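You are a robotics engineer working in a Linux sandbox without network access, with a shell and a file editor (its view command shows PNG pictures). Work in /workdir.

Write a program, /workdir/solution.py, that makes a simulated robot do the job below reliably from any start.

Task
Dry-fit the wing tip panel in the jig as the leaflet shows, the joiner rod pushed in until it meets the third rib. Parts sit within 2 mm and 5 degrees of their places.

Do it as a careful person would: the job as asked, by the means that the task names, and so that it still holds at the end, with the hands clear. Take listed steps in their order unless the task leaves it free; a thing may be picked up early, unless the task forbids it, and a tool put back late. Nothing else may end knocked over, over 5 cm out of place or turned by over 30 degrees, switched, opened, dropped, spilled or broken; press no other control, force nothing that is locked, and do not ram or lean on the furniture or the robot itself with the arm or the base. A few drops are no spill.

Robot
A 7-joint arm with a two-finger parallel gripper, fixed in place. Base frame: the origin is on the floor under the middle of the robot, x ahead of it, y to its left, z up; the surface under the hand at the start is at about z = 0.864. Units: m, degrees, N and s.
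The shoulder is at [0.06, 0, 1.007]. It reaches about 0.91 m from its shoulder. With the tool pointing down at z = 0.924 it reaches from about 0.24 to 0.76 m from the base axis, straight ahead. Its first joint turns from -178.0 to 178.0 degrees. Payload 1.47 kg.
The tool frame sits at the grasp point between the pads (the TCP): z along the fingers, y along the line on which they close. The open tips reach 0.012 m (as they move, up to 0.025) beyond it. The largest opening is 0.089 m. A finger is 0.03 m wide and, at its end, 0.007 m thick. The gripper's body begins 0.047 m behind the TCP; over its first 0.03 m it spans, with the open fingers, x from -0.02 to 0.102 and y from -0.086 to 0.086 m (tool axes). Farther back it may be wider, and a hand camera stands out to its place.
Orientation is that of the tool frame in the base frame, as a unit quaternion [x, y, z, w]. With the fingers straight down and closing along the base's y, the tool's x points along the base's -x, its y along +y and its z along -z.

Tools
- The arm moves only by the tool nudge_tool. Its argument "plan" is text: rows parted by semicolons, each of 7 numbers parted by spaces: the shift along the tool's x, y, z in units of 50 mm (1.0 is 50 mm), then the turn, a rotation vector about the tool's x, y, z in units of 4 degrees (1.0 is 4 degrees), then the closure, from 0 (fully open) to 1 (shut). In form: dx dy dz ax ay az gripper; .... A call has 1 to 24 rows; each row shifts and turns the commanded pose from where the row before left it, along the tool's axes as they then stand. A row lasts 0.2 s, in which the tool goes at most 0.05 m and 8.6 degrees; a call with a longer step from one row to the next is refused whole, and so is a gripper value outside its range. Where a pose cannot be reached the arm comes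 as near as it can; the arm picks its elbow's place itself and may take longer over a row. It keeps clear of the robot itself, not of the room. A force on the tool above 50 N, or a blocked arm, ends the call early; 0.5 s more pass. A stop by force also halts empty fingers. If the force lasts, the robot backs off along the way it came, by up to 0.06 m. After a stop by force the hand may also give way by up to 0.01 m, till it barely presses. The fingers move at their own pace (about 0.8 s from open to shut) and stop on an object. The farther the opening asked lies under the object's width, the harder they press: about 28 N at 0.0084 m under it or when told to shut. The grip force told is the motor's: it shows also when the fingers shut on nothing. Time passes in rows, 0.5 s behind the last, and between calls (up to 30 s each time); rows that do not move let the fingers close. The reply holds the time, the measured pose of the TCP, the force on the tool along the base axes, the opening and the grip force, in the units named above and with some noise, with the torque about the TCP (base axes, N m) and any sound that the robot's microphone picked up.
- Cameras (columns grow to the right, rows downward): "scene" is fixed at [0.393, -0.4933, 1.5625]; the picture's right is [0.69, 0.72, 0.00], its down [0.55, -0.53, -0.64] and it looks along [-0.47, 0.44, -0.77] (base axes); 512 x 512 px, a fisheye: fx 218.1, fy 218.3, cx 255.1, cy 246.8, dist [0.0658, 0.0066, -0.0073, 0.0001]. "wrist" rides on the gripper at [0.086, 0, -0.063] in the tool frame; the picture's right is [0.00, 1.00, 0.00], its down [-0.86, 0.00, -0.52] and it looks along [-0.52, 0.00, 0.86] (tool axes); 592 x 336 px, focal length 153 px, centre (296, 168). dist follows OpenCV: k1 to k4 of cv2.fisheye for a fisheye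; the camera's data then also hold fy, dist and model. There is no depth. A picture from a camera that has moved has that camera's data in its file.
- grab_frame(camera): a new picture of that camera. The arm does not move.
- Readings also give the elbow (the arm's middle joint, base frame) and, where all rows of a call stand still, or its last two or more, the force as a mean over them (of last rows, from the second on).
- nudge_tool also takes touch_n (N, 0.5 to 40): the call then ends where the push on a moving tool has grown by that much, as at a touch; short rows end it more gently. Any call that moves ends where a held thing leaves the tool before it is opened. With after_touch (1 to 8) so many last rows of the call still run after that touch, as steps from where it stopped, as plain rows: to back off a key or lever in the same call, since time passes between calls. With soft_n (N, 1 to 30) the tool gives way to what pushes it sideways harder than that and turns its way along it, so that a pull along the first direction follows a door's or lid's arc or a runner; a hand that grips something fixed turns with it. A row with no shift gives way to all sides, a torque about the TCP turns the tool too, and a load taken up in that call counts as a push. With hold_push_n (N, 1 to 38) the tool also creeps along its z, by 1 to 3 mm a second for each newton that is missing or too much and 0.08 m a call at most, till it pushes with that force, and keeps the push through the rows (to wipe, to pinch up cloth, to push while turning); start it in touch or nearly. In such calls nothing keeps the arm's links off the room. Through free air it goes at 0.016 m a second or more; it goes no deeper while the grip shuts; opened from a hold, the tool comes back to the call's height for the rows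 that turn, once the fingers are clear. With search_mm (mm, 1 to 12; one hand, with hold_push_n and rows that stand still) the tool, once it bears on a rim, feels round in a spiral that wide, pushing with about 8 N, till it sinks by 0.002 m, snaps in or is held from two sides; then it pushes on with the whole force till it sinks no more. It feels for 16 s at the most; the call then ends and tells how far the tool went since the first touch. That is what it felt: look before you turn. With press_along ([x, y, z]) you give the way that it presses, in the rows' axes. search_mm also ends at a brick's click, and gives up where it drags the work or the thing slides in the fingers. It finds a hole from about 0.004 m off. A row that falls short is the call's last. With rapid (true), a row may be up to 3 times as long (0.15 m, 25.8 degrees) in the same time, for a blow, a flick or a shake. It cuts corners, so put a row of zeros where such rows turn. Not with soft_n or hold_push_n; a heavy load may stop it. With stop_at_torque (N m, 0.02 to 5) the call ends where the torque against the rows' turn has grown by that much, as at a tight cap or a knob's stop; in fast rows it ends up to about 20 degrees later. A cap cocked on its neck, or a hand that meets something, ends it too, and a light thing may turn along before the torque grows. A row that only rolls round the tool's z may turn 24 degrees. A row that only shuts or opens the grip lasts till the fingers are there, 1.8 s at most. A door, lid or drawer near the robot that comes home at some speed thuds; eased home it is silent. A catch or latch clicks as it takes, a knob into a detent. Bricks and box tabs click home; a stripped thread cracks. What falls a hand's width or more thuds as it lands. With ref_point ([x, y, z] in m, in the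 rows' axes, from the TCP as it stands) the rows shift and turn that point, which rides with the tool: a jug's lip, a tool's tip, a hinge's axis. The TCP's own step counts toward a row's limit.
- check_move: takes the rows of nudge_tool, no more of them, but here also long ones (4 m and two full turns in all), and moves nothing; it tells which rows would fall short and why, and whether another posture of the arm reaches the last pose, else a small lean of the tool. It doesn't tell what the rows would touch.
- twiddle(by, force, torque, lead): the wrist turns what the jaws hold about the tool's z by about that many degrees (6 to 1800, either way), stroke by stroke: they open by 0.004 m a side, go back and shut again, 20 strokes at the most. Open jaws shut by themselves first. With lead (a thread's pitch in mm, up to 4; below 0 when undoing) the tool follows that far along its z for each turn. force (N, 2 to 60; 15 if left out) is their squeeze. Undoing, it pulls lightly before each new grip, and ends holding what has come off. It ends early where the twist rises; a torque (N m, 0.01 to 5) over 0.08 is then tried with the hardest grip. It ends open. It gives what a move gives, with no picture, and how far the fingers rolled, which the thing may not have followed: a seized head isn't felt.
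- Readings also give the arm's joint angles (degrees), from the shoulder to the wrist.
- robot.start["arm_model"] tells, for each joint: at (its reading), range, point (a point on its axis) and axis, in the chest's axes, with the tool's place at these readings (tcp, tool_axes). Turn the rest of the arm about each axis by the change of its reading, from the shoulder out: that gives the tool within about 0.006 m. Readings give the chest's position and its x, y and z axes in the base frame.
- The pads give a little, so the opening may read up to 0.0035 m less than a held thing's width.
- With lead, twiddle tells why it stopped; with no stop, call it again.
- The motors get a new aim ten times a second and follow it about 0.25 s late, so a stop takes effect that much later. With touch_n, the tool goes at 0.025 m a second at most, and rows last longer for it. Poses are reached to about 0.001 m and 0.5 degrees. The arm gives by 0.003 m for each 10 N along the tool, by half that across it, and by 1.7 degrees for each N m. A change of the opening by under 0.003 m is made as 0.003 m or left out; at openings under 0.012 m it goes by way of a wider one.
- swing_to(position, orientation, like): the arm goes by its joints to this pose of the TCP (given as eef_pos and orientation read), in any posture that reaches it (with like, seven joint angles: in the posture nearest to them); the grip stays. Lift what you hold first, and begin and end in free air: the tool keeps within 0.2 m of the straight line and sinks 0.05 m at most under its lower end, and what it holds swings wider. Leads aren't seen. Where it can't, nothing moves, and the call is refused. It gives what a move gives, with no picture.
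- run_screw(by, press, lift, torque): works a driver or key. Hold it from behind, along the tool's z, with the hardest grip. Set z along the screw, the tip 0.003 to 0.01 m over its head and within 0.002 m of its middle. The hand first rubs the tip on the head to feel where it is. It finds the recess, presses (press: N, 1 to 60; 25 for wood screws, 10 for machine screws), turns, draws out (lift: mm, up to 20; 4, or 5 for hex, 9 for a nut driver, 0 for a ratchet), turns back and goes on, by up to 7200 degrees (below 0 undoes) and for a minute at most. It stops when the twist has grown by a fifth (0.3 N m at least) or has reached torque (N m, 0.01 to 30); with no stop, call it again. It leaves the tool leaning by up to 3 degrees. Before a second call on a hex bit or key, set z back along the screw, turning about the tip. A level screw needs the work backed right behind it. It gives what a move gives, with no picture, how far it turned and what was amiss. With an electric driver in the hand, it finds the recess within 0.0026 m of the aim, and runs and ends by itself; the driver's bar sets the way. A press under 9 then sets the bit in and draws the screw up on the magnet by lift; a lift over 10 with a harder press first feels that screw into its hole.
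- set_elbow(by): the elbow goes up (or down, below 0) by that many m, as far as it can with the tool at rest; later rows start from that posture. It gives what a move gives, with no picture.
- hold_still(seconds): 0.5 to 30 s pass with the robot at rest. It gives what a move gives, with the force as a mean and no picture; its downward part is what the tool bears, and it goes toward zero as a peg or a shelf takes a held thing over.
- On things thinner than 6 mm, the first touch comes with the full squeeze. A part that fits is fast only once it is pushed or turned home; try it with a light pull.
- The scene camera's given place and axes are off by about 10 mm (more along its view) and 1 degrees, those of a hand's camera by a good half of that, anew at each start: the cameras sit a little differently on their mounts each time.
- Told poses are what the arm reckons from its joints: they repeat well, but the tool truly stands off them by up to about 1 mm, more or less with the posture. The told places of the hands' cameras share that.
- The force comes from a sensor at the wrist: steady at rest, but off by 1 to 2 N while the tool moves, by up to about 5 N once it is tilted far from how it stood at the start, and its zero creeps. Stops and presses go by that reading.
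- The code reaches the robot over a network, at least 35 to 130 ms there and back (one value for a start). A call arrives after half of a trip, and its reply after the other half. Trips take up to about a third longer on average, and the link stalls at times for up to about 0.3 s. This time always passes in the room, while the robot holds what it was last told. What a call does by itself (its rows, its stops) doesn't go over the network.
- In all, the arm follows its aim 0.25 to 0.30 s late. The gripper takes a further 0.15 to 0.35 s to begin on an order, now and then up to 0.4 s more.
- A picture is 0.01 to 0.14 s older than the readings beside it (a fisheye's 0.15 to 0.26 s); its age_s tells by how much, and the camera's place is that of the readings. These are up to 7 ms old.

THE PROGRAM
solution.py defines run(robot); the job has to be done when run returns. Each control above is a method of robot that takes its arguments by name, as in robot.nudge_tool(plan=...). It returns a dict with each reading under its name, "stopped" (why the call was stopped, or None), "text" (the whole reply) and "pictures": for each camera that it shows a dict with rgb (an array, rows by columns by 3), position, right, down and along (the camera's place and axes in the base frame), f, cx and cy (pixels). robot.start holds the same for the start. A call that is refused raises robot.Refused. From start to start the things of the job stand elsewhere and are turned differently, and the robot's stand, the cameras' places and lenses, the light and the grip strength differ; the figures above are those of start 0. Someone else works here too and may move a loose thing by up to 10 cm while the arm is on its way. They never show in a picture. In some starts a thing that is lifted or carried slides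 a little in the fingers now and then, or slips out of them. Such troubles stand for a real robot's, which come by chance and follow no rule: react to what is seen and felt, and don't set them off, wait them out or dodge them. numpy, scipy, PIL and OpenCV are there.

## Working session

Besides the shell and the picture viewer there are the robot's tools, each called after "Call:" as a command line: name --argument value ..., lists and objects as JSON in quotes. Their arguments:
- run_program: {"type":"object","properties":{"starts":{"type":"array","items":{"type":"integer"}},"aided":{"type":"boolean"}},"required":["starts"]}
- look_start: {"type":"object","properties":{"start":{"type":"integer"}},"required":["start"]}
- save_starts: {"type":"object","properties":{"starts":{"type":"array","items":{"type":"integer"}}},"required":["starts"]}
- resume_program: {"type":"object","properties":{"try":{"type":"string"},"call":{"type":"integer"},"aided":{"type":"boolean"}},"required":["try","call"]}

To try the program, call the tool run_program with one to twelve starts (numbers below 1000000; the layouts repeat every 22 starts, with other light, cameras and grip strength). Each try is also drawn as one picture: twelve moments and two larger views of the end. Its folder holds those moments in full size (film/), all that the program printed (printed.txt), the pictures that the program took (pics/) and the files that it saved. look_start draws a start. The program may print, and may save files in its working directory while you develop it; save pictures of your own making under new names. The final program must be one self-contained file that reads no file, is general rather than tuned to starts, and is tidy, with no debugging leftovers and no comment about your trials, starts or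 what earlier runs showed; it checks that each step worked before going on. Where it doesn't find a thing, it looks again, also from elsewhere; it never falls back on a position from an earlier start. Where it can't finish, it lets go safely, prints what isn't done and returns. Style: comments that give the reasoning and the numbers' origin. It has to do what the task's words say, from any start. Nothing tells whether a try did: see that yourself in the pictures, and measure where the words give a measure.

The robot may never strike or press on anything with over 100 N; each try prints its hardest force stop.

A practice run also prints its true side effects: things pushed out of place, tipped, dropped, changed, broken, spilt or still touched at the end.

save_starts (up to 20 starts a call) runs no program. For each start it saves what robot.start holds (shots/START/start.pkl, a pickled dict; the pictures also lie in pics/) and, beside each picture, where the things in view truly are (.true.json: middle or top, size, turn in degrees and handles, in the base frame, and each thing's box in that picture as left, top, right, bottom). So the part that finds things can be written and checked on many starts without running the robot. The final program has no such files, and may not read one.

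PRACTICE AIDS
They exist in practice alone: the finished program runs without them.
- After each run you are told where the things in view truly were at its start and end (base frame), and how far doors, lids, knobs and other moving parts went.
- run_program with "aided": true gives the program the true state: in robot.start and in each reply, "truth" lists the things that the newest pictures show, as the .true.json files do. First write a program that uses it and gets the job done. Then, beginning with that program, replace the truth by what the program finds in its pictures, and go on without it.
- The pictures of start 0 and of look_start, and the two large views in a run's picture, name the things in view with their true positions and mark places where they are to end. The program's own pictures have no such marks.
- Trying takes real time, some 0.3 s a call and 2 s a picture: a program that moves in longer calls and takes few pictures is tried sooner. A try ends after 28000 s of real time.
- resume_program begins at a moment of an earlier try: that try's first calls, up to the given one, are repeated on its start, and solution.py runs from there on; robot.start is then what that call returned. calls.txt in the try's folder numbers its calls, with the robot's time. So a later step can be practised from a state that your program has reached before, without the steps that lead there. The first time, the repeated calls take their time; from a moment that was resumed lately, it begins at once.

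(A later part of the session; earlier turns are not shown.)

Call:
run_program --starts '[50,51,52,53,54,55,56,57,58,59,60,61]' --aided true

```text
start 50: the program ran to its end; ended at 478 s after 311 calls; force stops 0; side effects: none; picture: runs/035_start50/film.png
truly, at the start (base frame, m): slotted main spar middle [0.153, 0.453, 0.884], turned -38.0 degrees; notched trailing edge middle [0.174, 0.48, 0.886], turned -38.0 degrees; bored root rib middle [0.409, 0.267, 0.886], turned -48.0 degrees; bored root rib middle [0.353, 0.33, 0.886], turned -48.0 degrees; outer rib middle [0.334, 0.351, 0.886], turned -48.0 degrees; outer rib middle [0.371, 0.309, 0.886], turned -48.0 degrees; outer rib middle [0.39, 0.288, 0.886], turned -48.0 degrees; outer rib middle [0.427, 0.246, 0.886], turned -48.0 degrees; slotted tip block middle [0.032, 0.757, 0.877], turned 6.0 degrees; leading edge dowel middle [0.124, 0.416, 0.883], turned -38.0 degrees; square top spar middle [0.139, 0.434, 0.883], turned -38.0 degrees; carbon joiner rod middle [-0.068, 0.633, 0.884], turned -38.0 degrees; rib holder middle [0.379, 0.297, 0.872], turned -48.0 degrees; stick rest middle [0.152, 0.452, 0.873], turned -38.0 degrees; waxed paper carton middle [0.544, 0.573, 0.889], turned -51.0 degrees; wing panel leaflet middle [0.476, 0.717, 1.179], turned -45.0 degrees
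truly, at the end (base frame, m): slotted main spar middle [0.244, 0.569, 0.889], turned -45.0 degrees; notched trailing edge middle [0.319, 0.645, 0.884], turned -45.0 degrees; bored root rib middle [0.208, 0.64, 0.893], turned -45.0 degrees; bored root rib middle [0.173, 0.675, 0.893], turned -45.0 degrees; outer rib middle [0.244, 0.605, 0.893], turned -45.0 degrees; outer rib middle [0.279, 0.569, 0.893], turned -45.0 degrees; outer rib middle [0.314, 0.534, 0.893], turned -45.0 degrees; outer rib middle [0.35, 0.499, 0.893], turned -45.0 degrees; slotted tip block middle [0.032, 0.757, 0.877], turned 6.0 degrees; leading edge dowel middle [0.124, 0.416, 0.883], turned -38.0 degrees; square top spar middle [0.139, 0.434, 0.883], turned -38.0 degrees; carbon joiner rod middle [-0.068, 0.633, 0.884], turned -38.0 degrees; joiner rest middle [-0.068, 0.633, 0.873], turned -38.0 degrees; stick rest middle [0.152, 0.452, 0.873], turned -38.0 degrees; balsa sheet middle [0.067, 1.015, 0.872], turned -43.0 degrees
Trouble("the arm did not get through (stopped in row 3: the arm was blocked (arm near the robot's body); the commanded pose is now the measured one)")

start 51: the program ran to its end; ended at 804 s after 532 calls; force stops 0; side effects: none; picture: runs/035_start51/film.png
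truly, at the start (base frame, m): slotted main spar middle [0.127, 0.395, 0.884], turned -44.0 degrees; notched trailing edge middle [0.151, 0.419, 0.886], turned -44.0 degrees; bored root rib middle [0.379, 0.196, 0.886], turned -54.0 degrees; bored root rib middle [0.33, 0.264, 0.886], turned -54.0 degrees; outer rib middle [0.314, 0.287, 0.886], turned -54.0 degrees; outer rib middle [0.347, 0.241, 0.886], turned -54.0 degrees; outer rib middle [0.363, 0.219, 0.886], turned -54.0 degrees; outer rib middle [0.396, 0.173, 0.886], turned -54.0 degrees; slotted tip block middle [0.05, 0.731, 0.877], turned 116.0 degrees; leading edge dowel middle [0.094, 0.361, 0.883], turned -44.0 degrees; square top spar middle [0.11, 0.378, 0.883], turned -44.0 degrees; carbon joiner rod middle [-0.061, 0.588, 0.884], turned -23.0 degrees; stick rest middle [0.126, 0.394, 0.873], turned -44.0 degrees; rib holder middle [0.353, 0.229, 0.872], turned -54.0 degrees; wing panel leaflet middle [0.476, 0.646, 1.179], turned -45.0 degrees; joiner rest middle [-0.061, 0.589, 0.873], turned -23.0 degrees
truly, at the end (base frame, m): notched trailing edge middle [0.32, 0.574, 0.884], turned -45.0 degrees; bored root rib middle [0.209, 0.568, 0.893], turned -45.0 degrees; bored root rib middle [0.173, 0.604, 0.893], turned -45.0 degrees; outer rib middle [0.244, 0.533, 0.893], turned -45.0 degrees; outer rib middle [0.279, 0.498, 0.893], turned -45.0 degrees; outer rib middle [0.315, 0.463, 0.893], turned -45.0 degrees; outer rib middle [0.35, 0.428, 0.893], turned -45.0 degrees; slotted tip block middle [0.356, 0.417, 0.893], turned -45.0 degrees; leading edge dowel middle [0.208, 0.479, 0.893], turned -45.0 degrees; square top spar middle [0.236, 0.506, 0.904], turned -45.0 degrees; carbon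 joiner rod middle [0.196, 0.579, 0.892], turned 135.0 degrees; stick rest middle [0.125, 0.394, 0.873], turned -44.0 degrees; joiner rest middle [-0.061, 0.589, 0.873], turned -23.0 degrees; wing panel leaflet middle [0.476, 0.646, 1.179], turned -45.0 degrees; waxed paper carton middle [0.544, 0.502, 0.889], turned -51.0 degrees; rib holder middle [0.352, 0.23, 0.872], turned -54.0 degrees

start 52: the program ran to its end; ended at 889 s after 596 calls; force stops 0; side effects: wj joiner is still touched; picture: runs/035_start52/film.png
truly, at the start (base frame, m): slotted main spar middle [0.132, 0.476, 0.884], turned -50.0 degrees; notched trailing edge middle [0.158, 0.498, 0.886], turned -50.0 degrees; bored root rib middle [0.397, 0.26, 0.886], turned -56.0 degrees; bored root rib middle [0.35, 0.329, 0.886], turned -56.0 degrees; outer rib middle [0.335, 0.352, 0.886], turned -56.0 degrees; outer rib middle [0.366, 0.306, 0.886], turned -56.0 degrees; outer rib middle [0.382, 0.283, 0.886], turned -56.0 degrees; outer rib middle [0.413, 0.236, 0.886], turned -56.0 degrees; slotted tip block middle [0.059, 0.777, 0.877], turned 130.0 degrees; leading edge dowel middle [0.096, 0.446, 0.883], turned -50.0 degrees; square top spar middle [0.113, 0.461, 0.883], turned -50.0 degrees; carbon joiner rod middle [-0.058, 0.635, 0.884], turned -32.0 degrees; rib holder middle [0.372, 0.293, 0.872], turned -56.0 degrees; waxed paper carton middle [0.544, 0.573, 0.889], turned -51.0 degrees; stick rest middle [0.13, 0.475, 0.873], turned -50.0 degrees
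truly, at the end (base frame, m): slotted main spar middle [0.243, 0.57, 0.889], turned -45.0 degrees; notched trailing edge middle [0.319, 0.645, 0.884], turned -45.0 degrees; bored root rib middle [0.206, 0.641, 0.901], turned -43.0 degrees; bored root rib middle [0.172, 0.675, 0.893], turned -45.0 degrees; outer rib middle [0.243, 0.605, 0.894], turned -45.0 degrees; outer rib middle [0.279, 0.569, 0.893], turned -45.0 degrees; outer rib middle [0.314, 0.534, 0.893], turned -45.0 degrees; outer rib middle [0.35, 0.499, 0.893], turned -45.0 degrees; slotted tip block middle [0.357, 0.487, 0.893], turned -45.0 degrees; leading edge dowel middle [0.209, 0.548, 0.895], turned -45.0 degrees; square top spar middle [0.234, 0.577, 0.907], turned -44.0 degrees; carbon joiner rod middle [0.168, 0.678, 0.892], turned 134.0 degrees; joiner rest middle [-0.058, 0.636, 0.873], turned -32.0 degrees; stick rest middle [0.131, 0.475, 0.873], turned -50.0 degrees; balsa sheet middle [0.067, 1.015, 0.872], turned -43.0 degrees; balsa sheet middle [0.065, 1.035, 0.869], turned -44.0 degrees
Trouble('the arm did not get through (out of reach)')

start 53: the program ran to its end; ended at 850 s after 581 calls; force stops 0; side effects: none; picture: runs/035_start53/film.png
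truly, at the start (base frame, m): slotted main spar middle [0.289, 0.392, 0.884], turned -52.0 degrees; notched trailing edge middle [0.315, 0.413, 0.886], turned -52.0 degrees; bored root rib middle [0.582, 0.19, 0.886], turned -27.0 degrees; bored root rib middle [0.507, 0.228, 0.886], turned -27.0 degrees; outer rib middle [0.482, 0.241, 0.886], turned -27.0 degrees; outer rib middle [0.532, 0.216, 0.886], turned -27.0 degrees; outer rib middle [0.557, 0.203, 0.886], turned -27.0 degrees; outer rib middle [0.607, 0.178, 0.886], turned -27.0 degrees; slotted tip block middle [0.066, 0.771, 0.877], turned -99.0 degrees; leading edge dowel middle [0.251, 0.363, 0.883], turned -52.0 degrees; square top spar middle [0.27, 0.377, 0.883], turned -52.0 degrees; carbon joiner rod middle [0.152, 0.631, 0.884], turned -59.0 degrees; stick rest middle [0.287, 0.391, 0.873], turned -52.0 degrees; joiner rest middle [0.153, 0.632, 0.873], turned -59.0 degrees; upper right workbench drawer middle [0.354, 0.47, 0.72], slid to 0.0 (shut 0.0, open 0.3); wing panel leaflet middle [0.617, 0.646, 1.179], turned -45.0 degrees
truly, at the end (base frame, m): slotted main spar middle [0.385, 0.498, 0.889], turned -45.0 degrees; notched trailing edge middle [0.461, 0.574, 0.884], turned -45.0 degrees; bored root rib middle [0.35, 0.569, 0.893], turned -45.0 degrees; bored root rib middle [0.315, 0.604, 0.893], turned -45.0 degrees; outer rib middle [0.386, 0.533, 0.893], turned -45.0 degrees; outer rib middle [0.421, 0.498, 0.893], turned -45.0 degrees; outer rib middle [0.456, 0.463, 0.893], turned -45.0 degrees; outer rib middle [0.491, 0.428, 0.893], turned -45.0 degrees; slotted tip block middle [0.497, 0.417, 0.893], turned -45.0 degrees; leading edge dowel middle [0.349, 0.479, 0.893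], turned -45.0 degrees; square top spar middle [0.377, 0.506, 0.904], turned -45.0 degrees; carbon joiner rod middle [0.338, 0.58, 0.892], turned 135.0 degrees; joiner rest middle [0.153, 0.632, 0.873], turned -59.0 degrees; stick rest middle [0.287, 0.391, 0.873], turned -52.0 degrees; upper right workbench drawer middle [0.354, 0.47, 0.72], slid to 0.0 (shut 0.0, open 0.3); wing panel leaflet middle [0.617, 0.646, 1.179], turned -45.0 degrees
truly, parts that move: upper right workbench drawer slides from 0 (shut) to 300 (open) mm: 0 at the start, 0 to 0 on the way, 0 at the end; lower right workbench drawer slides from 0 (shut) to 300 (open) mm: 0 at the start, 0 to 0 on the way, 0 at the end; upper left workbench drawer slides from 0 (shut) to 300 (open) mm: 0 at the start, 0 to 0 on the way, 0 at the end

start 54: the program ran to its end; ended at 758 s after 506 calls; force stops 0; side effects: none; picture: runs/035_start54/film.png
truly, at the start (base frame, m): slotted main spar middle [0.19, 0.489, 0.884], turned -54.0 degrees; notched trailing edge middle [0.218, 0.508, 0.886], turned -54.0 degrees; bored root rib middle [0.541, 0.274, 0.886], turned -80.0 degrees; bored root rib middle [0.527, 0.356, 0.886], turned -80.0 degrees; outer rib middle [0.522, 0.384, 0.886], turned -80.0 degrees; outer rib middle [0.532, 0.329, 0.886], turned -80.0 degrees; outer rib middle [0.537, 0.301, 0.886], turned -80.0 degrees; outer rib middle [0.546, 0.246, 0.886], turned -80.0 degrees; slotted tip block middle [0.12, 0.768, 0.877], turned -101.0 degrees; leading edge dowel middle [0.152, 0.461, 0.883], turned -54.0 degrees; square top spar middle [0.171, 0.474, 0.883], turned -54.0 degrees; carbon joiner rod middle [-0.003, 0.654, 0.884], turned -58.0 degrees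; stick rest middle [0.188, 0.487, 0.873], turned -54.0 degrees; rib holder middle [0.532, 0.314, 0.872], turned -80.0 degrees; wing panel leaflet middle [0.553, 0.714, 1.179], turned -44.0 degrees
truly, at the end (base frame, m): slotted main spar middle [0.315, 0.569, 0.889], turned -45.0 degrees; notched trailing edge middle [0.39, 0.644, 0.884], turned -45.0 degrees; bored root rib middle [0.279, 0.639, 0.893], turned -45.0 degrees; bored root rib middle [0.244, 0.675, 0.893], turned -45.0 degrees; outer rib middle [0.315, 0.604, 0.893], turned -45.0 degrees; outer rib middle [0.35, 0.569, 0.893], turned -45.0 degrees; outer rib middle [0.385, 0.534, 0.893], turned -45.0 degrees; outer rib middle [0.421, 0.498, 0.893], turned -45.0 degrees; slotted tip block middle [0.427, 0.487, 0.893], turned -45.0 degrees; leading edge dowel middle [0.279, 0.549, 0.893], turned -45.0 degrees; square top spar middle [0.307, 0.576, 0.904], turned -45.0 degrees; carbon joiner rod middle [0.267, 0.65, 0.892], turned 135.0 degrees; stick rest middle [0.19, 0.488, 0.873], turned -54.0 degrees; joiner rest middle [-0.002, 0.654, 0.873], turned -58.0 degrees; upper right workbench drawer middle [0.283, 0.54, 0.72], slid to 0.0 (shut 0.0, open 0.3); lower right workbench drawer middle [0.283, 0.54, 0.626], slid to 0.0 (shut 0.0, open 0.3)
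truly, parts that move: upper right workbench drawer slides from 0 (shut) to 300 (open) mm: 0 at the start, 0 to 0 on the way, 0 at the end; lower right workbench drawer slides from 0 (shut) to 300 (open) mm: 0 at the start, 0 to 0 on the way, 0 at the end

start 55: the program ran to its end; ended at 741 s after 484 calls; force stops 0; side effects: none; picture: runs/035_start55/film.png
truly, at the start (base frame, m): slotted main spar middle [0.26, 0.336, 0.884], turned -46.0 degrees; notched trailing edge middle [0.284, 0.359, 0.886], turned -46.0 degrees; bored root rib middle [0.563, 0.184, 0.886], turned -68.0 degrees; bored root rib middle [0.532, 0.262, 0.886], turned -68.0 degrees; outer rib middle [0.521, 0.288, 0.886], turned -68.0 degrees; outer rib middle [0.542, 0.236, 0.886], turned -68.0 degrees; outer rib middle [0.553, 0.21, 0.886], turned -68.0 degrees; outer rib middle [0.574, 0.158, 0.886], turned -68.0 degrees; slotted tip block middle [-0.013, 0.719, 0.877], turned -47.0 degrees; leading edge dowel middle [0.226, 0.303, 0.883], turned -46.0 degrees; square top spar middle [0.242, 0.319, 0.883], turned -46.0 degrees; carbon joiner rod middle [0.084, 0.576, 0.884], turned -79.0 degrees; joiner rest middle [0.085, 0.576, 0.873], turned -79.0 degrees; stick rest middle [0.258, 0.335, 0.873], turned -46.0 degrees
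truly, at the end (base frame, m): slotted main spar middle [0.35, 0.463, 0.889], turned -45.0 degrees; notched trailing edge middle [0.426, 0.539, 0.884], turned -45.0 degrees; bored root rib middle [0.315, 0.533, 0.893], turned -45.0 degrees; bored root rib middle [0.279, 0.569, 0.893], turned -45.0 degrees; outer rib middle [0.351, 0.498, 0.893], turned -45.0 degrees; outer rib middle [0.386, 0.463, 0.893], turned -45.0 degrees; outer rib middle [0.421, 0.428, 0.893], turned -45.0 degrees; outer rib middle [0.457, 0.393, 0.893], turned -45.0 degrees; slotted tip block middle [0.463, 0.381, 0.893], turned -45.0 degrees; leading edge dowel middle [0.315, 0.443, 0.893], turned -45.0 degrees; square top spar middle [0.342, 0.471, 0.904], turned -45.0 degrees; carbon joiner rod middle [0.302, 0.544, 0.892], turned 135.0 degrees; joiner rest middle [0.085, 0.576, 0.873], turned -79.0 degrees; stick rest middle [0.258, 0.335, 0.873], turned -46.0 degrees; wing panel leaflet middle [0.582, 0.611, 1.179], turned -45.0 degrees; waxed paper carton middle [0.65, 0.467, 0.889], turned -51.0 degrees

start 56: the program ran to its end; ended at 1763 s after 710 calls; force stops 0; side effects: none; picture: runs/035_start56/film.png
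truly, at the start (base frame, m): slotted main spar middle [0.295, 0.378, 0.884], turned -49.0 degrees; notched trailing edge middle [0.32, 0.401, 0.886], turned -49.0 degrees; bored root rib middle [0.561, 0.178, 0.886], turned -64.0 degrees; bored root rib middle [0.524, 0.253, 0.886], turned -64.0 degrees; outer rib middle [0.512, 0.278, 0.886], turned -64.0 degrees; outer rib middle [0.537, 0.228, 0.886], turned -64.0 degrees; outer rib middle [0.549, 0.203, 0.886], turned -64.0 degrees; outer rib middle [0.573, 0.152, 0.886], turned -64.0 degrees; slotted tip block middle [0.202, 0.717, 0.877], turned 163.0 degrees; leading edge dowel middle [0.259, 0.347, 0.883], turned -49.0 degrees; square top spar middle [0.277, 0.362, 0.883], turned -49.0 degrees; carbon joiner rod middle [0.095, 0.588, 0.884], turned -12.0 degrees; rib holder middle [0.54, 0.214, 0.872], turned -64.0 degrees
truly, at the end (base frame, m): slotted main spar middle [0.385, 0.498, 0.889], turned -45.0 degrees; notched trailing edge middle [0.46, 0.575, 0.884], turned -45.0 degrees; bored root rib middle [0.35, 0.569, 0.893], turned -44.0 degrees; bored root rib middle [0.315, 0.605, 0.893], turned -44.0 degrees; outer rib middle [0.385, 0.534, 0.893], turned -45.0 degrees; outer rib middle [0.421, 0.499, 0.893], turned -45.0 degrees; outer rib middle [0.456, 0.463, 0.893], turned -45.0 degrees; outer rib middle [0.491, 0.428, 0.893], turned -45.0 degrees; slotted tip block middle [0.497, 0.417, 0.893], turned -45.0 degrees; leading edge dowel middle [0.259, 0.347, 0.883], turned -49.0 degrees; square top spar middle [0.277, 0.363, 0.883], turned -49.0 degrees; carbon joiner rod middle [0.095, 0.588, 0.884], turned -12.0 degrees; stick rest middle [0.293, 0.377, 0.873], turned -49.0 degrees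; rib holder middle [0.54, 0.213, 0.872], turned -63.0 degrees; waxed paper carton middle [0.686, 0.502, 0.889], turned -51.0 degrees; wing panel leaflet middle [0.619, 0.638, 1.179], turned -45.0 degrees
truly, parts that move: upper right workbench drawer slides from 0 (shut) to 300 (open) mm: 0 at the start, 0 to 0 on the way, 0 at the end
Trouble('the fingers did not get hold of the tip block')

start 57: the program ran to its end; ended at 739 s after 498 calls; force stops 0; side effects: none; picture: runs/035_start57/film.png
truly, at the start (base frame, m): slotted main spar middle [0.214, 0.398, 0.884], turned -39.0 degrees; notched trailing edge middle [0.236, 0.425, 0.886], turned -39.0 degrees; bored root rib middle [0.603, 0.257, 0.886], turned -57.0 degrees; bored root rib middle [0.557, 0.327, 0.886], turned -57.0 degrees; outer rib middle [0.542, 0.351, 0.886], turned -57.0 degrees; outer rib middle [0.572, 0.304, 0.886], turned -57.0 degrees; outer rib middle [0.588, 0.281, 0.886], turned -57.0 degrees; outer rib middle [0.618, 0.234, 0.886], turned -57.0 degrees; slotted tip block middle [0.096, 0.764, 0.877], turned 35.0 degrees; leading edge dowel middle [0.184, 0.362, 0.883], turned -39.0 degrees; square top spar middle [0.199, 0.38, 0.883], turned -39.0 degrees; carbon joiner rod middle [0.019, 0.622, 0.884], turned -54.0 degrees; stick rest middle [0.213, 0.397, 0.873], turned -39.0 degrees; wing panel leaflet middle [0.557, 0.638, 1.179], turned -47.0 degrees; rib holder middle [0.578, 0.291, 0.872], turned -57.0 degrees
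truly, at the end (base frame, m): slotted main spar middle [0.315, 0.498, 0.889], turned -45.0 degrees; notched trailing edge middle [0.391, 0.574, 0.884], turned -45.0 degrees; bored root rib middle [0.279, 0.569, 0.893], turned -45.0 degrees; bored root rib middle [0.244, 0.604, 0.893], turned -45.0 degrees; outer rib middle [0.315, 0.534, 0.893], turned -45.0 degrees; outer rib middle [0.351, 0.498, 0.893], turned -45.0 degrees; outer rib middle [0.386, 0.463, 0.893], turned -45.0 degrees; outer rib middle [0.421, 0.428, 0.893], turned -45.0 degrees; slotted tip block middle [0.427, 0.417, 0.893], turned -45.0 degrees; leading edge dowel middle [0.279, 0.479, 0.893], turned -45.0 degrees; square top spar middle [0.307, 0.506, 0.904], turned -45.0 degrees; carbon joiner rod middle [0.267, 0.58, 0.892], turned 135.0 degrees; stick rest middle [0.213, 0.396, 0.873], turned -39.0 degrees; joiner rest middle [0.019, 0.622, 0.873], turned -54.0 degrees; wing panel leaflet middle [0.557, 0.638, 1.179], turned -47.0 degrees; waxed paper carton middle [0.615, 0.502, 0.889], turned -51.0 degrees

start 58: the program ran to its end; ended at 806 s after 521 calls; force stops 0; side effects: none; picture: runs/035_start58/film.png
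truly, at the start (base frame, m): slotted main spar middle [0.273, 0.423, 0.884], turned -45.0 degrees; notched trailing edge middle [0.297, 0.447, 0.886], turned -45.0 degrees; bored root rib middle [0.632, 0.252, 0.886], turned -16.0 degrees; bored root rib middle [0.552, 0.275, 0.886], turned -16.0 degrees; outer rib middle [0.525, 0.283, 0.886], turned -16.0 degrees; outer rib middle [0.579, 0.267, 0.886], turned -16.0 degrees; outer rib middle [0.605, 0.259, 0.886], turned -16.0 degrees; outer rib middle [0.659, 0.244, 0.886], turned -16.0 degrees; slotted tip block middle [0.156, 0.689, 0.877], turned -103.0 degrees; leading edge dowel middle [0.239, 0.389, 0.883], turned -45.0 degrees; square top spar middle [0.256, 0.406, 0.883], turned -45.0 degrees; carbon joiner rod middle [0.081, 0.633, 0.884], turned -60.0 degrees; stick rest middle [0.271, 0.421, 0.873], turned -45.0 degrees; joiner rest middle [0.082, 0.633, 0.873], turned -60.0 degrees
truly, at the end (base frame, m): notched trailing edge middle [0.461, 0.574, 0.884], turned -45.0 degrees; bored root rib middle [0.35, 0.569, 0.893], turned -45.0 degrees; bored root rib middle [0.315, 0.604, 0.893], turned -45.0 degrees; outer rib middle [0.386, 0.533, 0.893], turned -45.0 degrees; outer rib middle [0.421, 0.498, 0.893], turned -45.0 degrees; outer rib middle [0.456, 0.463, 0.893], turned -45.0 degrees; outer rib middle [0.491, 0.428, 0.893], turned -45.0 degrees; slotted tip block middle [0.498, 0.417, 0.893], turned -45.0 degrees; leading edge dowel middle [0.349, 0.479, 0.893], turned -45.0 degrees; square top spar middle [0.377, 0.507, 0.904], turned -45.0 degrees; carbon joiner rod middle [0.338, 0.58, 0.892], turned 135.0 degrees; stick rest middle [0.271, 0.422, 0.873], turned -45.0 degrees; joiner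 rest middle [0.081, 0.633, 0.873], turned -60.0 degrees; wing panel leaflet middle [0.613, 0.649, 1.179], turned -46.0 degrees; waxed paper carton middle [0.686, 0.502, 0.889], turned -51.0 degrees; balsa sheet middle [0.209, 0.945, 0.872], turned -43.0 degrees
truly, parts that move: upper right workbench drawer slides from 0 (shut) to 300 (open) mm: 0 at the start, 0 to 0 on the way, 0 at the end

start 59: the program ran to its end; ended at 825 s after 548 calls; force stops 0; side effects: wj joiner is still touched; picture: runs/035_start59/film.png
truly, at the start (base frame, m): slotted main spar middle [0.237, 0.378, 0.884], turned -44.0 degrees; notched trailing edge middle [0.261, 0.402, 0.886], turned -44.0 degrees; bored root rib middle [0.515, 0.133, 0.886], turned -61.0 degrees; bored root rib middle [0.474, 0.207, 0.886], turned -61.0 degrees; outer rib middle [0.461, 0.231, 0.886], turned -61.0 degrees; outer rib middle [0.488, 0.182, 0.886], turned -61.0 degrees; outer rib middle [0.502, 0.158, 0.886], turned -61.0 degrees; outer rib middle [0.529, 0.109, 0.886], turned -61.0 degrees; slotted tip block middle [0.174, 0.71, 0.877], turned -123.0 degrees; leading edge dowel middle [0.204, 0.344, 0.883], turned -44.0 degrees; square top spar middle [0.221, 0.361, 0.883], turned -44.0 degrees; rib holder middle [0.493, 0.169, 0.872], turned -61.0 degrees; stick rest middle [0.236, 0.376, 0.873], turned -44.0 degrees; wing panel leaflet middle [0.578, 0.616, 1.179], turned -45.0 degrees; waxed paper carton middle [0.65, 0.467, 0.889], turned -51.0 degrees
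truly, at the end (base frame, m): slotted main spar middle [0.35, 0.464, 0.889], turned -45.0 degrees; notched trailing edge middle [0.426, 0.539, 0.884], turned -45.0 degrees; bored root rib middle [0.313, 0.534, 0.901], turned -45.0 degrees; bored root rib middle [0.279, 0.57, 0.893], turned -45.0 degrees; outer rib middle [0.349, 0.499, 0.894], turned -45.0 degrees; outer rib middle [0.385, 0.464, 0.894], turned -45.0 degrees; outer rib middle [0.42, 0.428, 0.893], turned -45.0 degrees; slotted tip block middle [0.463, 0.381, 0.893], turned -45.0 degrees; leading edge dowel middle [0.314, 0.443, 0.895], turned -45.0 degrees; square top spar middle [0.341, 0.471, 0.908], turned -45.0 degrees; carbon joiner rod middle [0.282, 0.565, 0.893], turned 134.0 degrees; joiner rest middle [0.039, 0.62, 0.873], turned -20.0 degrees; stick rest middle [0.236, 0.376, 0.873], turned -44.0 degrees; upper right workbench drawer middle [0.319, 0.434, 0.72], slid to 0.0 (shut 0.0, open 0.3); balsa sheet middle [0.174, 0.909, 0.872], turned -43.0 degrees; balsa sheet middle [0.171, 0.928, 0.869], turned -44.0 degrees
truly, parts that move: upper right workbench drawer slides from 0 (shut) to 300 (open) mm: 0 at the start, 0 to 0 on the way, 0 at the end; lower right workbench drawer slides from 0 (shut) to 300 (open) mm: 0 at the start, 0 to 0 on the way, 0 at the end; upper left workbench drawer slides from 0 (shut) to 300 (open) mm: 0 at the start, 0 to 0 on the way, 0 at the end
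Trouble('the arm did not get through (out of reach)')

start 60: the program ran to its end; ended at 724 s after 495 calls; force stops 0; side effects: none; picture: runs/035_start60/film.png
truly, at the start (base frame, m): slotted main spar middle [0.215, 0.401, 0.884], turned -47.0 degrees; notched trailing edge middle [0.24, 0.424, 0.886], turned -47.0 degrees; bored root rib middle [0.485, 0.215, 0.886], turned -48.0 degrees; bored root rib middle [0.429, 0.278, 0.886], turned -48.0 degrees; outer rib middle [0.41, 0.299, 0.886], turned -48.0 degrees; outer rib middle [0.448, 0.257, 0.886], turned -48.0 degrees; outer rib middle [0.466, 0.236, 0.886], turned -48.0 degrees; outer rib middle [0.504, 0.195, 0.886], turned -48.0 degrees; slotted tip block middle [0.039, 0.707, 0.877], turned 90.0 degrees; leading edge dowel middle [0.18, 0.369, 0.883], turned -47.0 degrees; square top spar middle [0.198, 0.384, 0.883], turned -47.0 degrees; carbon joiner rod middle [0.019, 0.549, 0.884], turned -43.0 degrees; rib holder middle [0.455, 0.245, 0.872], turned -48.0 degrees; stick rest middle [0.214, 0.399, 0.873], turned -47.0 degrees; wing panel leaflet middle [0.547, 0.646, 1.179], turned -45.0 degrees; waxed paper carton middle [0.615, 0.502, 0.889], turned -51.0 degrees
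truly, at the end (base frame, m): slotted main spar middle [0.315, 0.498, 0.889], turned -45.0 degrees; notched trailing edge middle [0.39, 0.574, 0.884], turned -45.0 degrees; bored root rib middle [0.279, 0.569, 0.893], turned -45.0 degrees; bored root rib middle [0.244, 0.604, 0.893], turned -45.0 degrees; outer rib middle [0.315, 0.534, 0.893], turned -45.0 degrees; outer rib middle [0.35, 0.498, 0.893], turned -45.0 degrees; outer rib middle [0.385, 0.463, 0.893], turned -45.0 degrees; outer rib middle [0.421, 0.428, 0.893], turned -45.0 degrees; slotted tip block middle [0.426, 0.417, 0.893], turned -45.0 degrees; leading edge dowel middle [0.279, 0.478, 0.893], turned -45.0 degrees; square top spar middle [0.307, 0.506, 0.904], turned -45.0 degrees; carbon joiner rod middle [0.267, 0.579, 0.892], turned 135.0 degrees; stick rest middle [0.213, 0.399, 0.873], turned -47.0 degrees; joiner rest middle [0.02, 0.55, 0.873], turned -43.0 degrees; upper right workbench drawer middle [0.283, 0.47, 0.72], slid to 0.0 (shut 0.0, open 0.3); wing panel leaflet middle [0.547, 0.646, 1.179], turned -45.0 degrees
truly, parts that move: upper right workbench drawer slides from 0 (shut) to 300 (open) mm: 0 at the start, 0 to 0 on the way, 0 at the end; lower right workbench drawer slides from 0 (shut) to 300 (open) mm: 0 at the start, 0 to 0 on the way, 0 at the end

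start 61: the program ran to its end; ended at 490 s after 294 calls; force stops 0; side effects: none; picture: runs/035_start61/film.png
truly, at the start (base frame, m): slotted main spar middle [0.175, 0.431, 0.884], turned -52.0 degrees; notched trailing edge middle [0.202, 0.452, 0.886], turned -52.0 degrees; bored root rib middle [0.522, 0.392, 0.886], turned -44.0 degrees; bored root rib middle [0.462, 0.451, 0.886], turned -44.0 degrees; outer rib middle [0.442, 0.471, 0.886], turned -44.0 degrees; outer rib middle [0.482, 0.432, 0.886], turned -44.0 degrees; outer rib middle [0.502, 0.412, 0.886], turned -44.0 degrees; outer rib middle [0.542, 0.373, 0.886], turned -44.0 degrees; slotted tip block middle [-0.084, 0.769, 0.877], turned 125.0 degrees; leading edge dowel middle [0.137, 0.402, 0.883], turned -52.0 degrees; square top spar middle [0.156, 0.416, 0.883], turned -52.0 degrees; carbon joiner rod middle [0.02, 0.707, 0.884], turned -63.0 degrees; stick rest middle [0.173, 0.43, 0.873], turned -52.0 degrees
truly, at the end (base frame, m): slotted main spar middle [0.244, 0.57, 0.889], turned -45.0 degrees; notched trailing edge middle [0.319, 0.645, 0.884], turned -45.0 degrees; bored root rib middle [0.208, 0.64, 0.893], turned -45.0 degrees; bored root rib middle [0.173, 0.675, 0.893], turned -45.0 degrees; outer rib middle [0.243, 0.605, 0.893], turned -45.0 degrees; outer rib middle [0.279, 0.57, 0.893], turned -45.0 degrees; outer rib middle [0.314, 0.534, 0.893], turned -45.0 degrees; outer rib middle [0.542, 0.373, 0.886], turned -44.0 degrees; slotted tip block middle [-0.084, 0.769, 0.877], turned 125.0 degrees; leading edge dowel middle [0.137, 0.402, 0.883], turned -52.0 degrees; square top spar middle [0.156, 0.416, 0.883], turned -52.0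 degrees; carbon joiner rod middle [0.02, 0.707, 0.884], turned -63.0 degrees; joiner rest middle [0.021, 0.707, 0.873], turned -63.0 degrees; balsa sheet middle [0.067, 1.015, 0.872], turned -43.0 degrees; balsa sheet middle [0.065, 1.035, 0.869], turned -44.0 degrees; balsa sheet middle [0.063, 1.054, 0.866], turned -46.0 degrees
Trouble('the rib holder is nowhere to be seen')
```

```bash
cd /workdir; python3 dev/slips.py 35 | cut -c1-190
```

```text
50 last ['KEEP rib6 t 460.4'] gave up 0 pecks 0 <run_path>.Trouble: the arm did not get through (stopped in row 3: the arm was blocked (ar
51 last ['KEEP rod t 756.6'] gave up 0 pecks 2 
   call 431 t 726.4 carbon joiner rod moved in hand [0.2  0.87 2.11] total [0.2  0.87 2.11] tilt 9 w 0.01 hz 875 stopped in row 3: the force on the tool changed by as much as was aske
52 last ['KEEP cap t 754.6'] gave up 2 pecks 29 <run_path>.Trouble: the arm did not get through (out of reach)
   call 496 t 830.7 carbon joiner rod moved in hand [-0.75  0.74  1.96] total [-0.75  0.74  1.96] tilt 10 w 0.0099 hz 885 stopped in row 2: the force on the tool changed by as much as was as
53 last ['KEEP rod t 803.9'] gave up 3 pecks 3 
   call 287 t 470.9 outer rib moved in hand [-0.56  0.05 -2.73] total [-0.56  0.05 -2.73] tilt 0 w 0.0031 hz 939 None
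   call 353 t 584.2 slotted tip block moved in hand [-1.53 -1.11 -3.09] total [-1.53 -1.11 -3.09] tilt 4 w 0.0197 hz 941 None
   call 483 t 779.9 carbon joiner rod moved in hand [ 0.45 -1.01  2.05] total [ 0.45 -1.01  2.05] tilt 8 w 0.0099 hz 883 stopped in row 2: the force on the tool changed by as much as was ask
54 last ['KEEP rod t 710.9'] gave up 0 pecks 12 
55 last ['KEEP rod t 693.6'] gave up 0 pecks 3 
56 last ['KEEP rib6 t 800.4'] gave up 2 pecks 0 <run_path>.Trouble: the fingers did not get hold of the tip block
   call 116 t 235.6 bored root rib moved in hand [-0.3   0.02 -2.9 ] total [-0.3   0.02 -2.9 ] tilt 1 w 0.0028 hz 940 None
   call 178 t 329.0 outer rib moved in hand [ -2.5   -0.97 -15.91] total [ -2.5   -0.97 -15.91] tilt 0 w 0.0028 hz 904 None
   call 197 t 354.0 outer rib moved in hand [-0.81 -0.03 -2.23] total [ -3.32  -0.99 -18.14] tilt 2 w 0.0028 hz 929 None
   call 303 t 505.7 outer rib moved in hand [  3.49  86.61 -56.59] total [  3.49  86.61 -56.59] tilt 0 w 0.0 hz 940 stopped in row 7: the held thing left the tool; the commanded pose is 
   call 305 t 508.1 outer rib moved in hand [ -3.91  -0.06 -24.31] total [ -0.42  86.55 -80.9 ] tilt 0 w 0.0 hz 965 None
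   call 307 t 509.9 outer rib moved in hand [57.8  -0.98 16.77] total [ 57.38  85.57 -64.12] tilt 0 w 0.0 hz 950 None
   call 308 t 511.6 outer rib moved in hand [4.43 9.21 0.42] total [ 61.81  94.78 -63.7 ] tilt 0 w 0.0 hz 949 None
   call 309 t 512.6 outer rib moved in hand [ -1.59 -41.8   -0.01] total [ 60.22  52.98 -63.71] tilt 0 w 0.0 hz 949 None
   call 310 t 545.6 outer rib moved in hand [-14.7   91.41 -16.24] total [ 45.52 144.39 -79.96] tilt 0 w 0.0 hz 950 None
   call 311 t 546.5 outer rib moved in hand [ 12.21 -41.38   0.31] total [ 57.73 103.01 -79.65] tilt 0 w 0.0 hz 949 None
   call 312 t 547.4 outer rib moved in hand [  3.   -41.59  -0.31] total [ 60.74  61.42 -79.96] tilt 0 w 0.0 hz 950 None
   call 313 t 578.8 outer rib moved in hand [-5.03 25.13 16.52] total [ 55.7   86.55 -63.44] tilt 0 w 0.0 hz 949 None
   call 314 t 579.9 outer rib moved in hand [ 5.21  7.52 -0.22] total [ 60.92  94.07 -63.66] tilt 0 w 0.0 hz 950 None
   call 315 t 581.5 outer rib moved in hand [ -1.71 -39.96   0.33] total [ 59.21  54.11 -63.33] tilt 0 w 0.0 hz 949 None
   call 316 t 612.5 outer rib moved in hand [ -0.41 -10.64  -0.42] total [ 58.8   43.47 -63.75] tilt 0 w 0.0 hz 950 None
   call 317 t 613.5 outer rib moved in hand [ -8.72 -39.54   0.22] total [ 50.08   3.93 -63.52] tilt 0 w 0.0 hz 949 None
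   call 318 t 614.5 outer rib moved in hand [-13.05 -38.68  -0.15] total [ 37.02 -34.76 -63.67] tilt 0 w 0.0 hz 950 None
   call 319 t 646.5 outer rib moved in hand [-34.64  34.33 -16.84] total [  2.38  -0.42 -80.51] tilt 0 w 0.0 hz 950 None
   call 320 t 647.6 outer rib moved in hand [  1.32 -37.36   1.03] total [  3.7  -37.79 -79.48] tilt 0 w 0.0 hz 949 None
   call 321 t 648.5 outer rib moved in hand [ -4.42 -37.27  -0.56] total [ -0.71 -75.06 -80.04] tilt 0 w 0.0 hz 950 None
   call 414 t 842.0 slotted tip block moved in hand [-0.55  0.82 -3.87] total [-0.55  0.82 -3.87] tilt 0 w 0.0196 hz 941 None
57 last ['KEEP rod t 694.4'] gave up 0 pecks 2 
58 last ['KEEP rod t 758.5'] gave up 0 pecks 2 
   call 283 t 485.6 MOVED slotted tip block by [68. 51.  0.] yaw -103.0->-106.0 hand dist 29
59 last ['KEEP cap t 738.6'] gave up 2 pecks 6 <run_path>.Trouble: the arm did not get through (out of reach)
   call 266 t 452.0 outer rib moved in hand [-0.5  -0.26 -4.5 ] total [-0.5  -0.26 -4.5 ] tilt 0 w 0.0031 hz 912 None
60 last ['KEEP rod t 679.1'] gave up 0 pecks 3 
   call 409 t 656.8 carbon joiner rod moved in hand [-0.51 -1.33  1.9 ] total [-0.51 -1.33  1.9 ] tilt 9 w 0.0099 hz 884 stopped in row 3: the force on the tool changed by as much as was ask
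61 last ['KEEP rib5 t 409.0'] gave up 0 pecks 0 <run_path>.Trouble: the rib holder is nowhere to be seen
```

```bash
cd /workdir && for s in 52 59; do echo == $s; sed -n '/KEEP cap/,$p' runs/035_start$s/notes.txt | grep -v '^    [a-z~^].*(\|~~\|\^\^' | cut -c1-150 | head -48; done
```

```text
== 52
KEEP cap t 754.6
joiner rod stand [ 0.1   0.09 -0.95  0.06 -0.06 -0.23] 0.75
   part [ 0.1   0.07 -0.31 -0.04 -0.11 -0.  ] 0.91
   grip 9.9 [ 0.1 -0.8  0.6] [-0.19  0.07  0.09  0.17 -0.11  0.03]
    plan True -2.72 [ 0.99 -0.42  0.4 ]
    peck 0.0 0.0 [  1.55 -11.93  12.27  -0.12   0.17   0.12] [ 0.78 -0.35 -0.3 ]
    peck -0.3 0.3 [  6.52 -11.63  12.8    0.09  -0.27  -0.23] [ 0.64 -0.35 -0.5 ]
    eased True [-247.61   -9.23    4.13   -0.01   -0.43   24.94] [ 1.06 -0.07  0.8 ]
    eased True [-207.86   -9.27    4.11    0.02   -0.48   24.81] [ 0.21 -0.35  0.8 ]
    peck 0.0 0.0 [ -2.25 -11.59  12.61   0.18  -0.36  -0.08] [1.06 0.21 0.2 ]
    peck -0.3 0.3 [ -2.69 -11.94  12.07  -0.48  -0.48  -0.09] [1.13 0.85 1.  ]
    peck 0.1 -0.6 [  0.31 -11.49  11.32  -0.14   0.54   0.09] [1.06 0.5  0.8 ]
    peck 0.5 0.6 [ -1.92 -11.26  12.76   0.41  -1.     0.04] [1.41 0.57 0.7 ]
    peck -0.9 -0.2 [ -0.7  -12.01  11.62  -0.91  -0.06  -0.21] [0.92 0.07 0.1 ]
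    peck 0.8 -0.5 [ -2.23 -10.96  11.38   0.85   0.48   0.16] [1.2  0.07 0.5 ]
    peck -0.3 1.1 [  0.2  -12.08  12.5   -0.69  -1.23   0.13] [1.34 0.21 0.6 ]
    peck -0.5 -1.1 [ -0.23 -12.38  11.31  -0.83   0.76  -0.07] [0.71 0.71 0.2 ]
    peck 1.2 0.4 [ -1.61 -10.75  11.95   1.16  -0.47  -0.12] [1.34 1.2  0.1 ]
    peck -1.2 0.5 [  0.81 -12.89  12.11  -1.58  -0.71  -0.  ] [1.06 0.64 0.6 ]
    peck 0.6 -1.3 [  2.42 -10.93  10.36   0.66   1.32  -0.04] [0.92 0.78 0.4 ]
    peck 0.4 1.4 [ -2.54 -11.25  12.73   0.36  -1.68   0.2 ] [1.27 0.42 0.3 ]
    peck -1.3 -0.8 [ -2.14 -12.59  11.04  -1.66   0.57  -0.04] [ 0.78 -0.21 -0.3 ]
    peck 1.6 -0.3 [ -2.68 -10.29  10.96   1.6    0.53   0.09] [1.2 0.5 0.4]
    peck -1.0 1.4 [  1.26 -12.31  13.08  -1.22  -1.95  -0.02] [ 1.06 -0.07  0.4 ]
    peck -0.2 -1.7 [  1.09 -11.28  10.29  -0.45   1.98   0.02] [ 0.85 -0.85 -0.4 ]
    peck 1.4 1.2 [  1.9  -10.35  12.75   1.41  -1.48   0.02] [0.64 0.21 0.2 ]
    peck -1.9 0.1 [ -1.67 -13.17  11.59  -2.1   -0.24   0.22] [0.57 0.42 0.  ]
    peck 1.4 -1.3 [ -2.38 -10.2    9.97   1.34   1.54  -0.05] [1.13 0.85 0.3 ]
    peck -0.1 2.0 [ -2.96 -11.55  13.4   -0.16  -2.4    0.04] [0.85 0.28 0.1 ]
    peck -1.3 -1.5 [ -2.68 -12.61   9.94  -1.59   1.6    0.03] [ 0.78 -0.49 -0.2 ]
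    peck 2.0 0.3 [ 2.38 -9.38 11.81  2.19 -0.35  0.11] [0.78 0.07 0.2 ]
    peck -1.7 1.2 [  1.54 -13.23  12.93  -2.28  -1.51   0.16] [0.78 0.78 0.1 ]
    peck 0.5 -2.1 [ -3.13 -11.17   9.9    0.4    1.99   0.22] [ 1.06  0.5  -0.3 ]
    peck 1.1 1.9 [  1.6  -10.57  14.86   1.07  -2.56  -0.02] [ 0.21 -0.21 -0.1 ]
    peck -2.1 -0.7 [  1.28 -13.69  11.25  -2.54   0.66   0.  ] [0.28 1.27 0.1 ]
    peck 2.1 -1.0 [ 7.29 -9.21 10.72  2.09  0.9   0.01] [ 0.85 -0.28 -0.1 ]
    eased True [-197.66  -11.68    4.95    2.3     0.74   25.01] [ 0.28 -0.28  0.5 ]
    fed [-66.    -8.79  10.74   2.34   0.84   0.01] [1.41 0.42 0.6 ]
    pushed 15.36 [ 2.19 -0.21  2.9 ]
    pushed -3.38 [-1.2   0.07  3.2 ]
Traceback (most recent call last):
  File "solution.py", line 1643, in run
  File "solution.py", line 1493, in install
  File "solution.py", line 1477, in standing_out
  File "solution.py", line 1450, in push_rod
  File "solution.py", line 692, in go
<run_path>.Trouble: the arm did not get through (out of reach)

== 59
KEEP cap t 738.6
joiner rod stand [-0.68 -0.05 -0.71 -0.02 -0.1  -0.38] 0.81
   part [ 0.09  0.08 -0.27 -0.06 -0.09  0.  ] 0.94
   grip 10.1 [ 0.4 -0.1 -0.6] [-0.44  0.35  0.02 -0.19  0.02  0.11]
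    plan True -2.48 [ 0.35  0.35 -1.  ]
    peck 0.0 0.0 [  7.11 -10.67  12.36  -0.05   0.09  -0.04] [ 0.21  0.21 -1.  ]
    eased True [-248.01  -10.76    3.7    -0.05    0.      0.  ] [ 0.21  0.21 -0.7 ]
    eased True [-208.86  -10.68    3.5    -0.05   -0.11    0.04] [ 0.21  0.35 -0.4 ]
    peck 0.0 0.0 [ -3.61 -10.88  11.    -0.05  -0.02   0.  ] [-0.07  0.07 -0.6 ]
    peck -0.3 0.3 [ -3.53 -10.56  11.37  -0.15  -0.28  -0.02] [0.35 0.21 0.2 ]
    peck 0.1 -0.6 [  1.9  -11.28  10.85  -0.15   0.45  -0.07] [ 0.5   0.21 -0.4 ]
    peck 0.5 0.6 [ -0.06 -10.89  11.52   0.57  -0.83  -0.16] [ 0.35  0.35 -1.  ]
    peck -0.9 -0.2 [  7.06 -11.31  10.83  -0.92   0.19  -0.09] [ 0.35  0.21 -0.8 ]
    eased True [-197.95   -9.37    3.4    -0.92    0.17   -0.19] [ 0.07  0.21 -0.3 ]
    fed [-68.06 -11.97  10.96  -0.92   0.04  -0.15] [ 0.35  0.35 -0.4 ]
    pushed 23.36 [0.64 0.07 1.8 ]
    pushed 0.17 [-3.32  0.64  4.4 ]
Traceback (most recent call last):
  File "solution.py", line 1643, in run
  File "solution.py", line 1493, in install
  File "solution.py", line 1477, in standing_out
  File "solution.py", line 1450, in push_rod
  File "solution.py", line 692, in go
<run_path>.Trouble: the arm did not get through (out of reach)
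```

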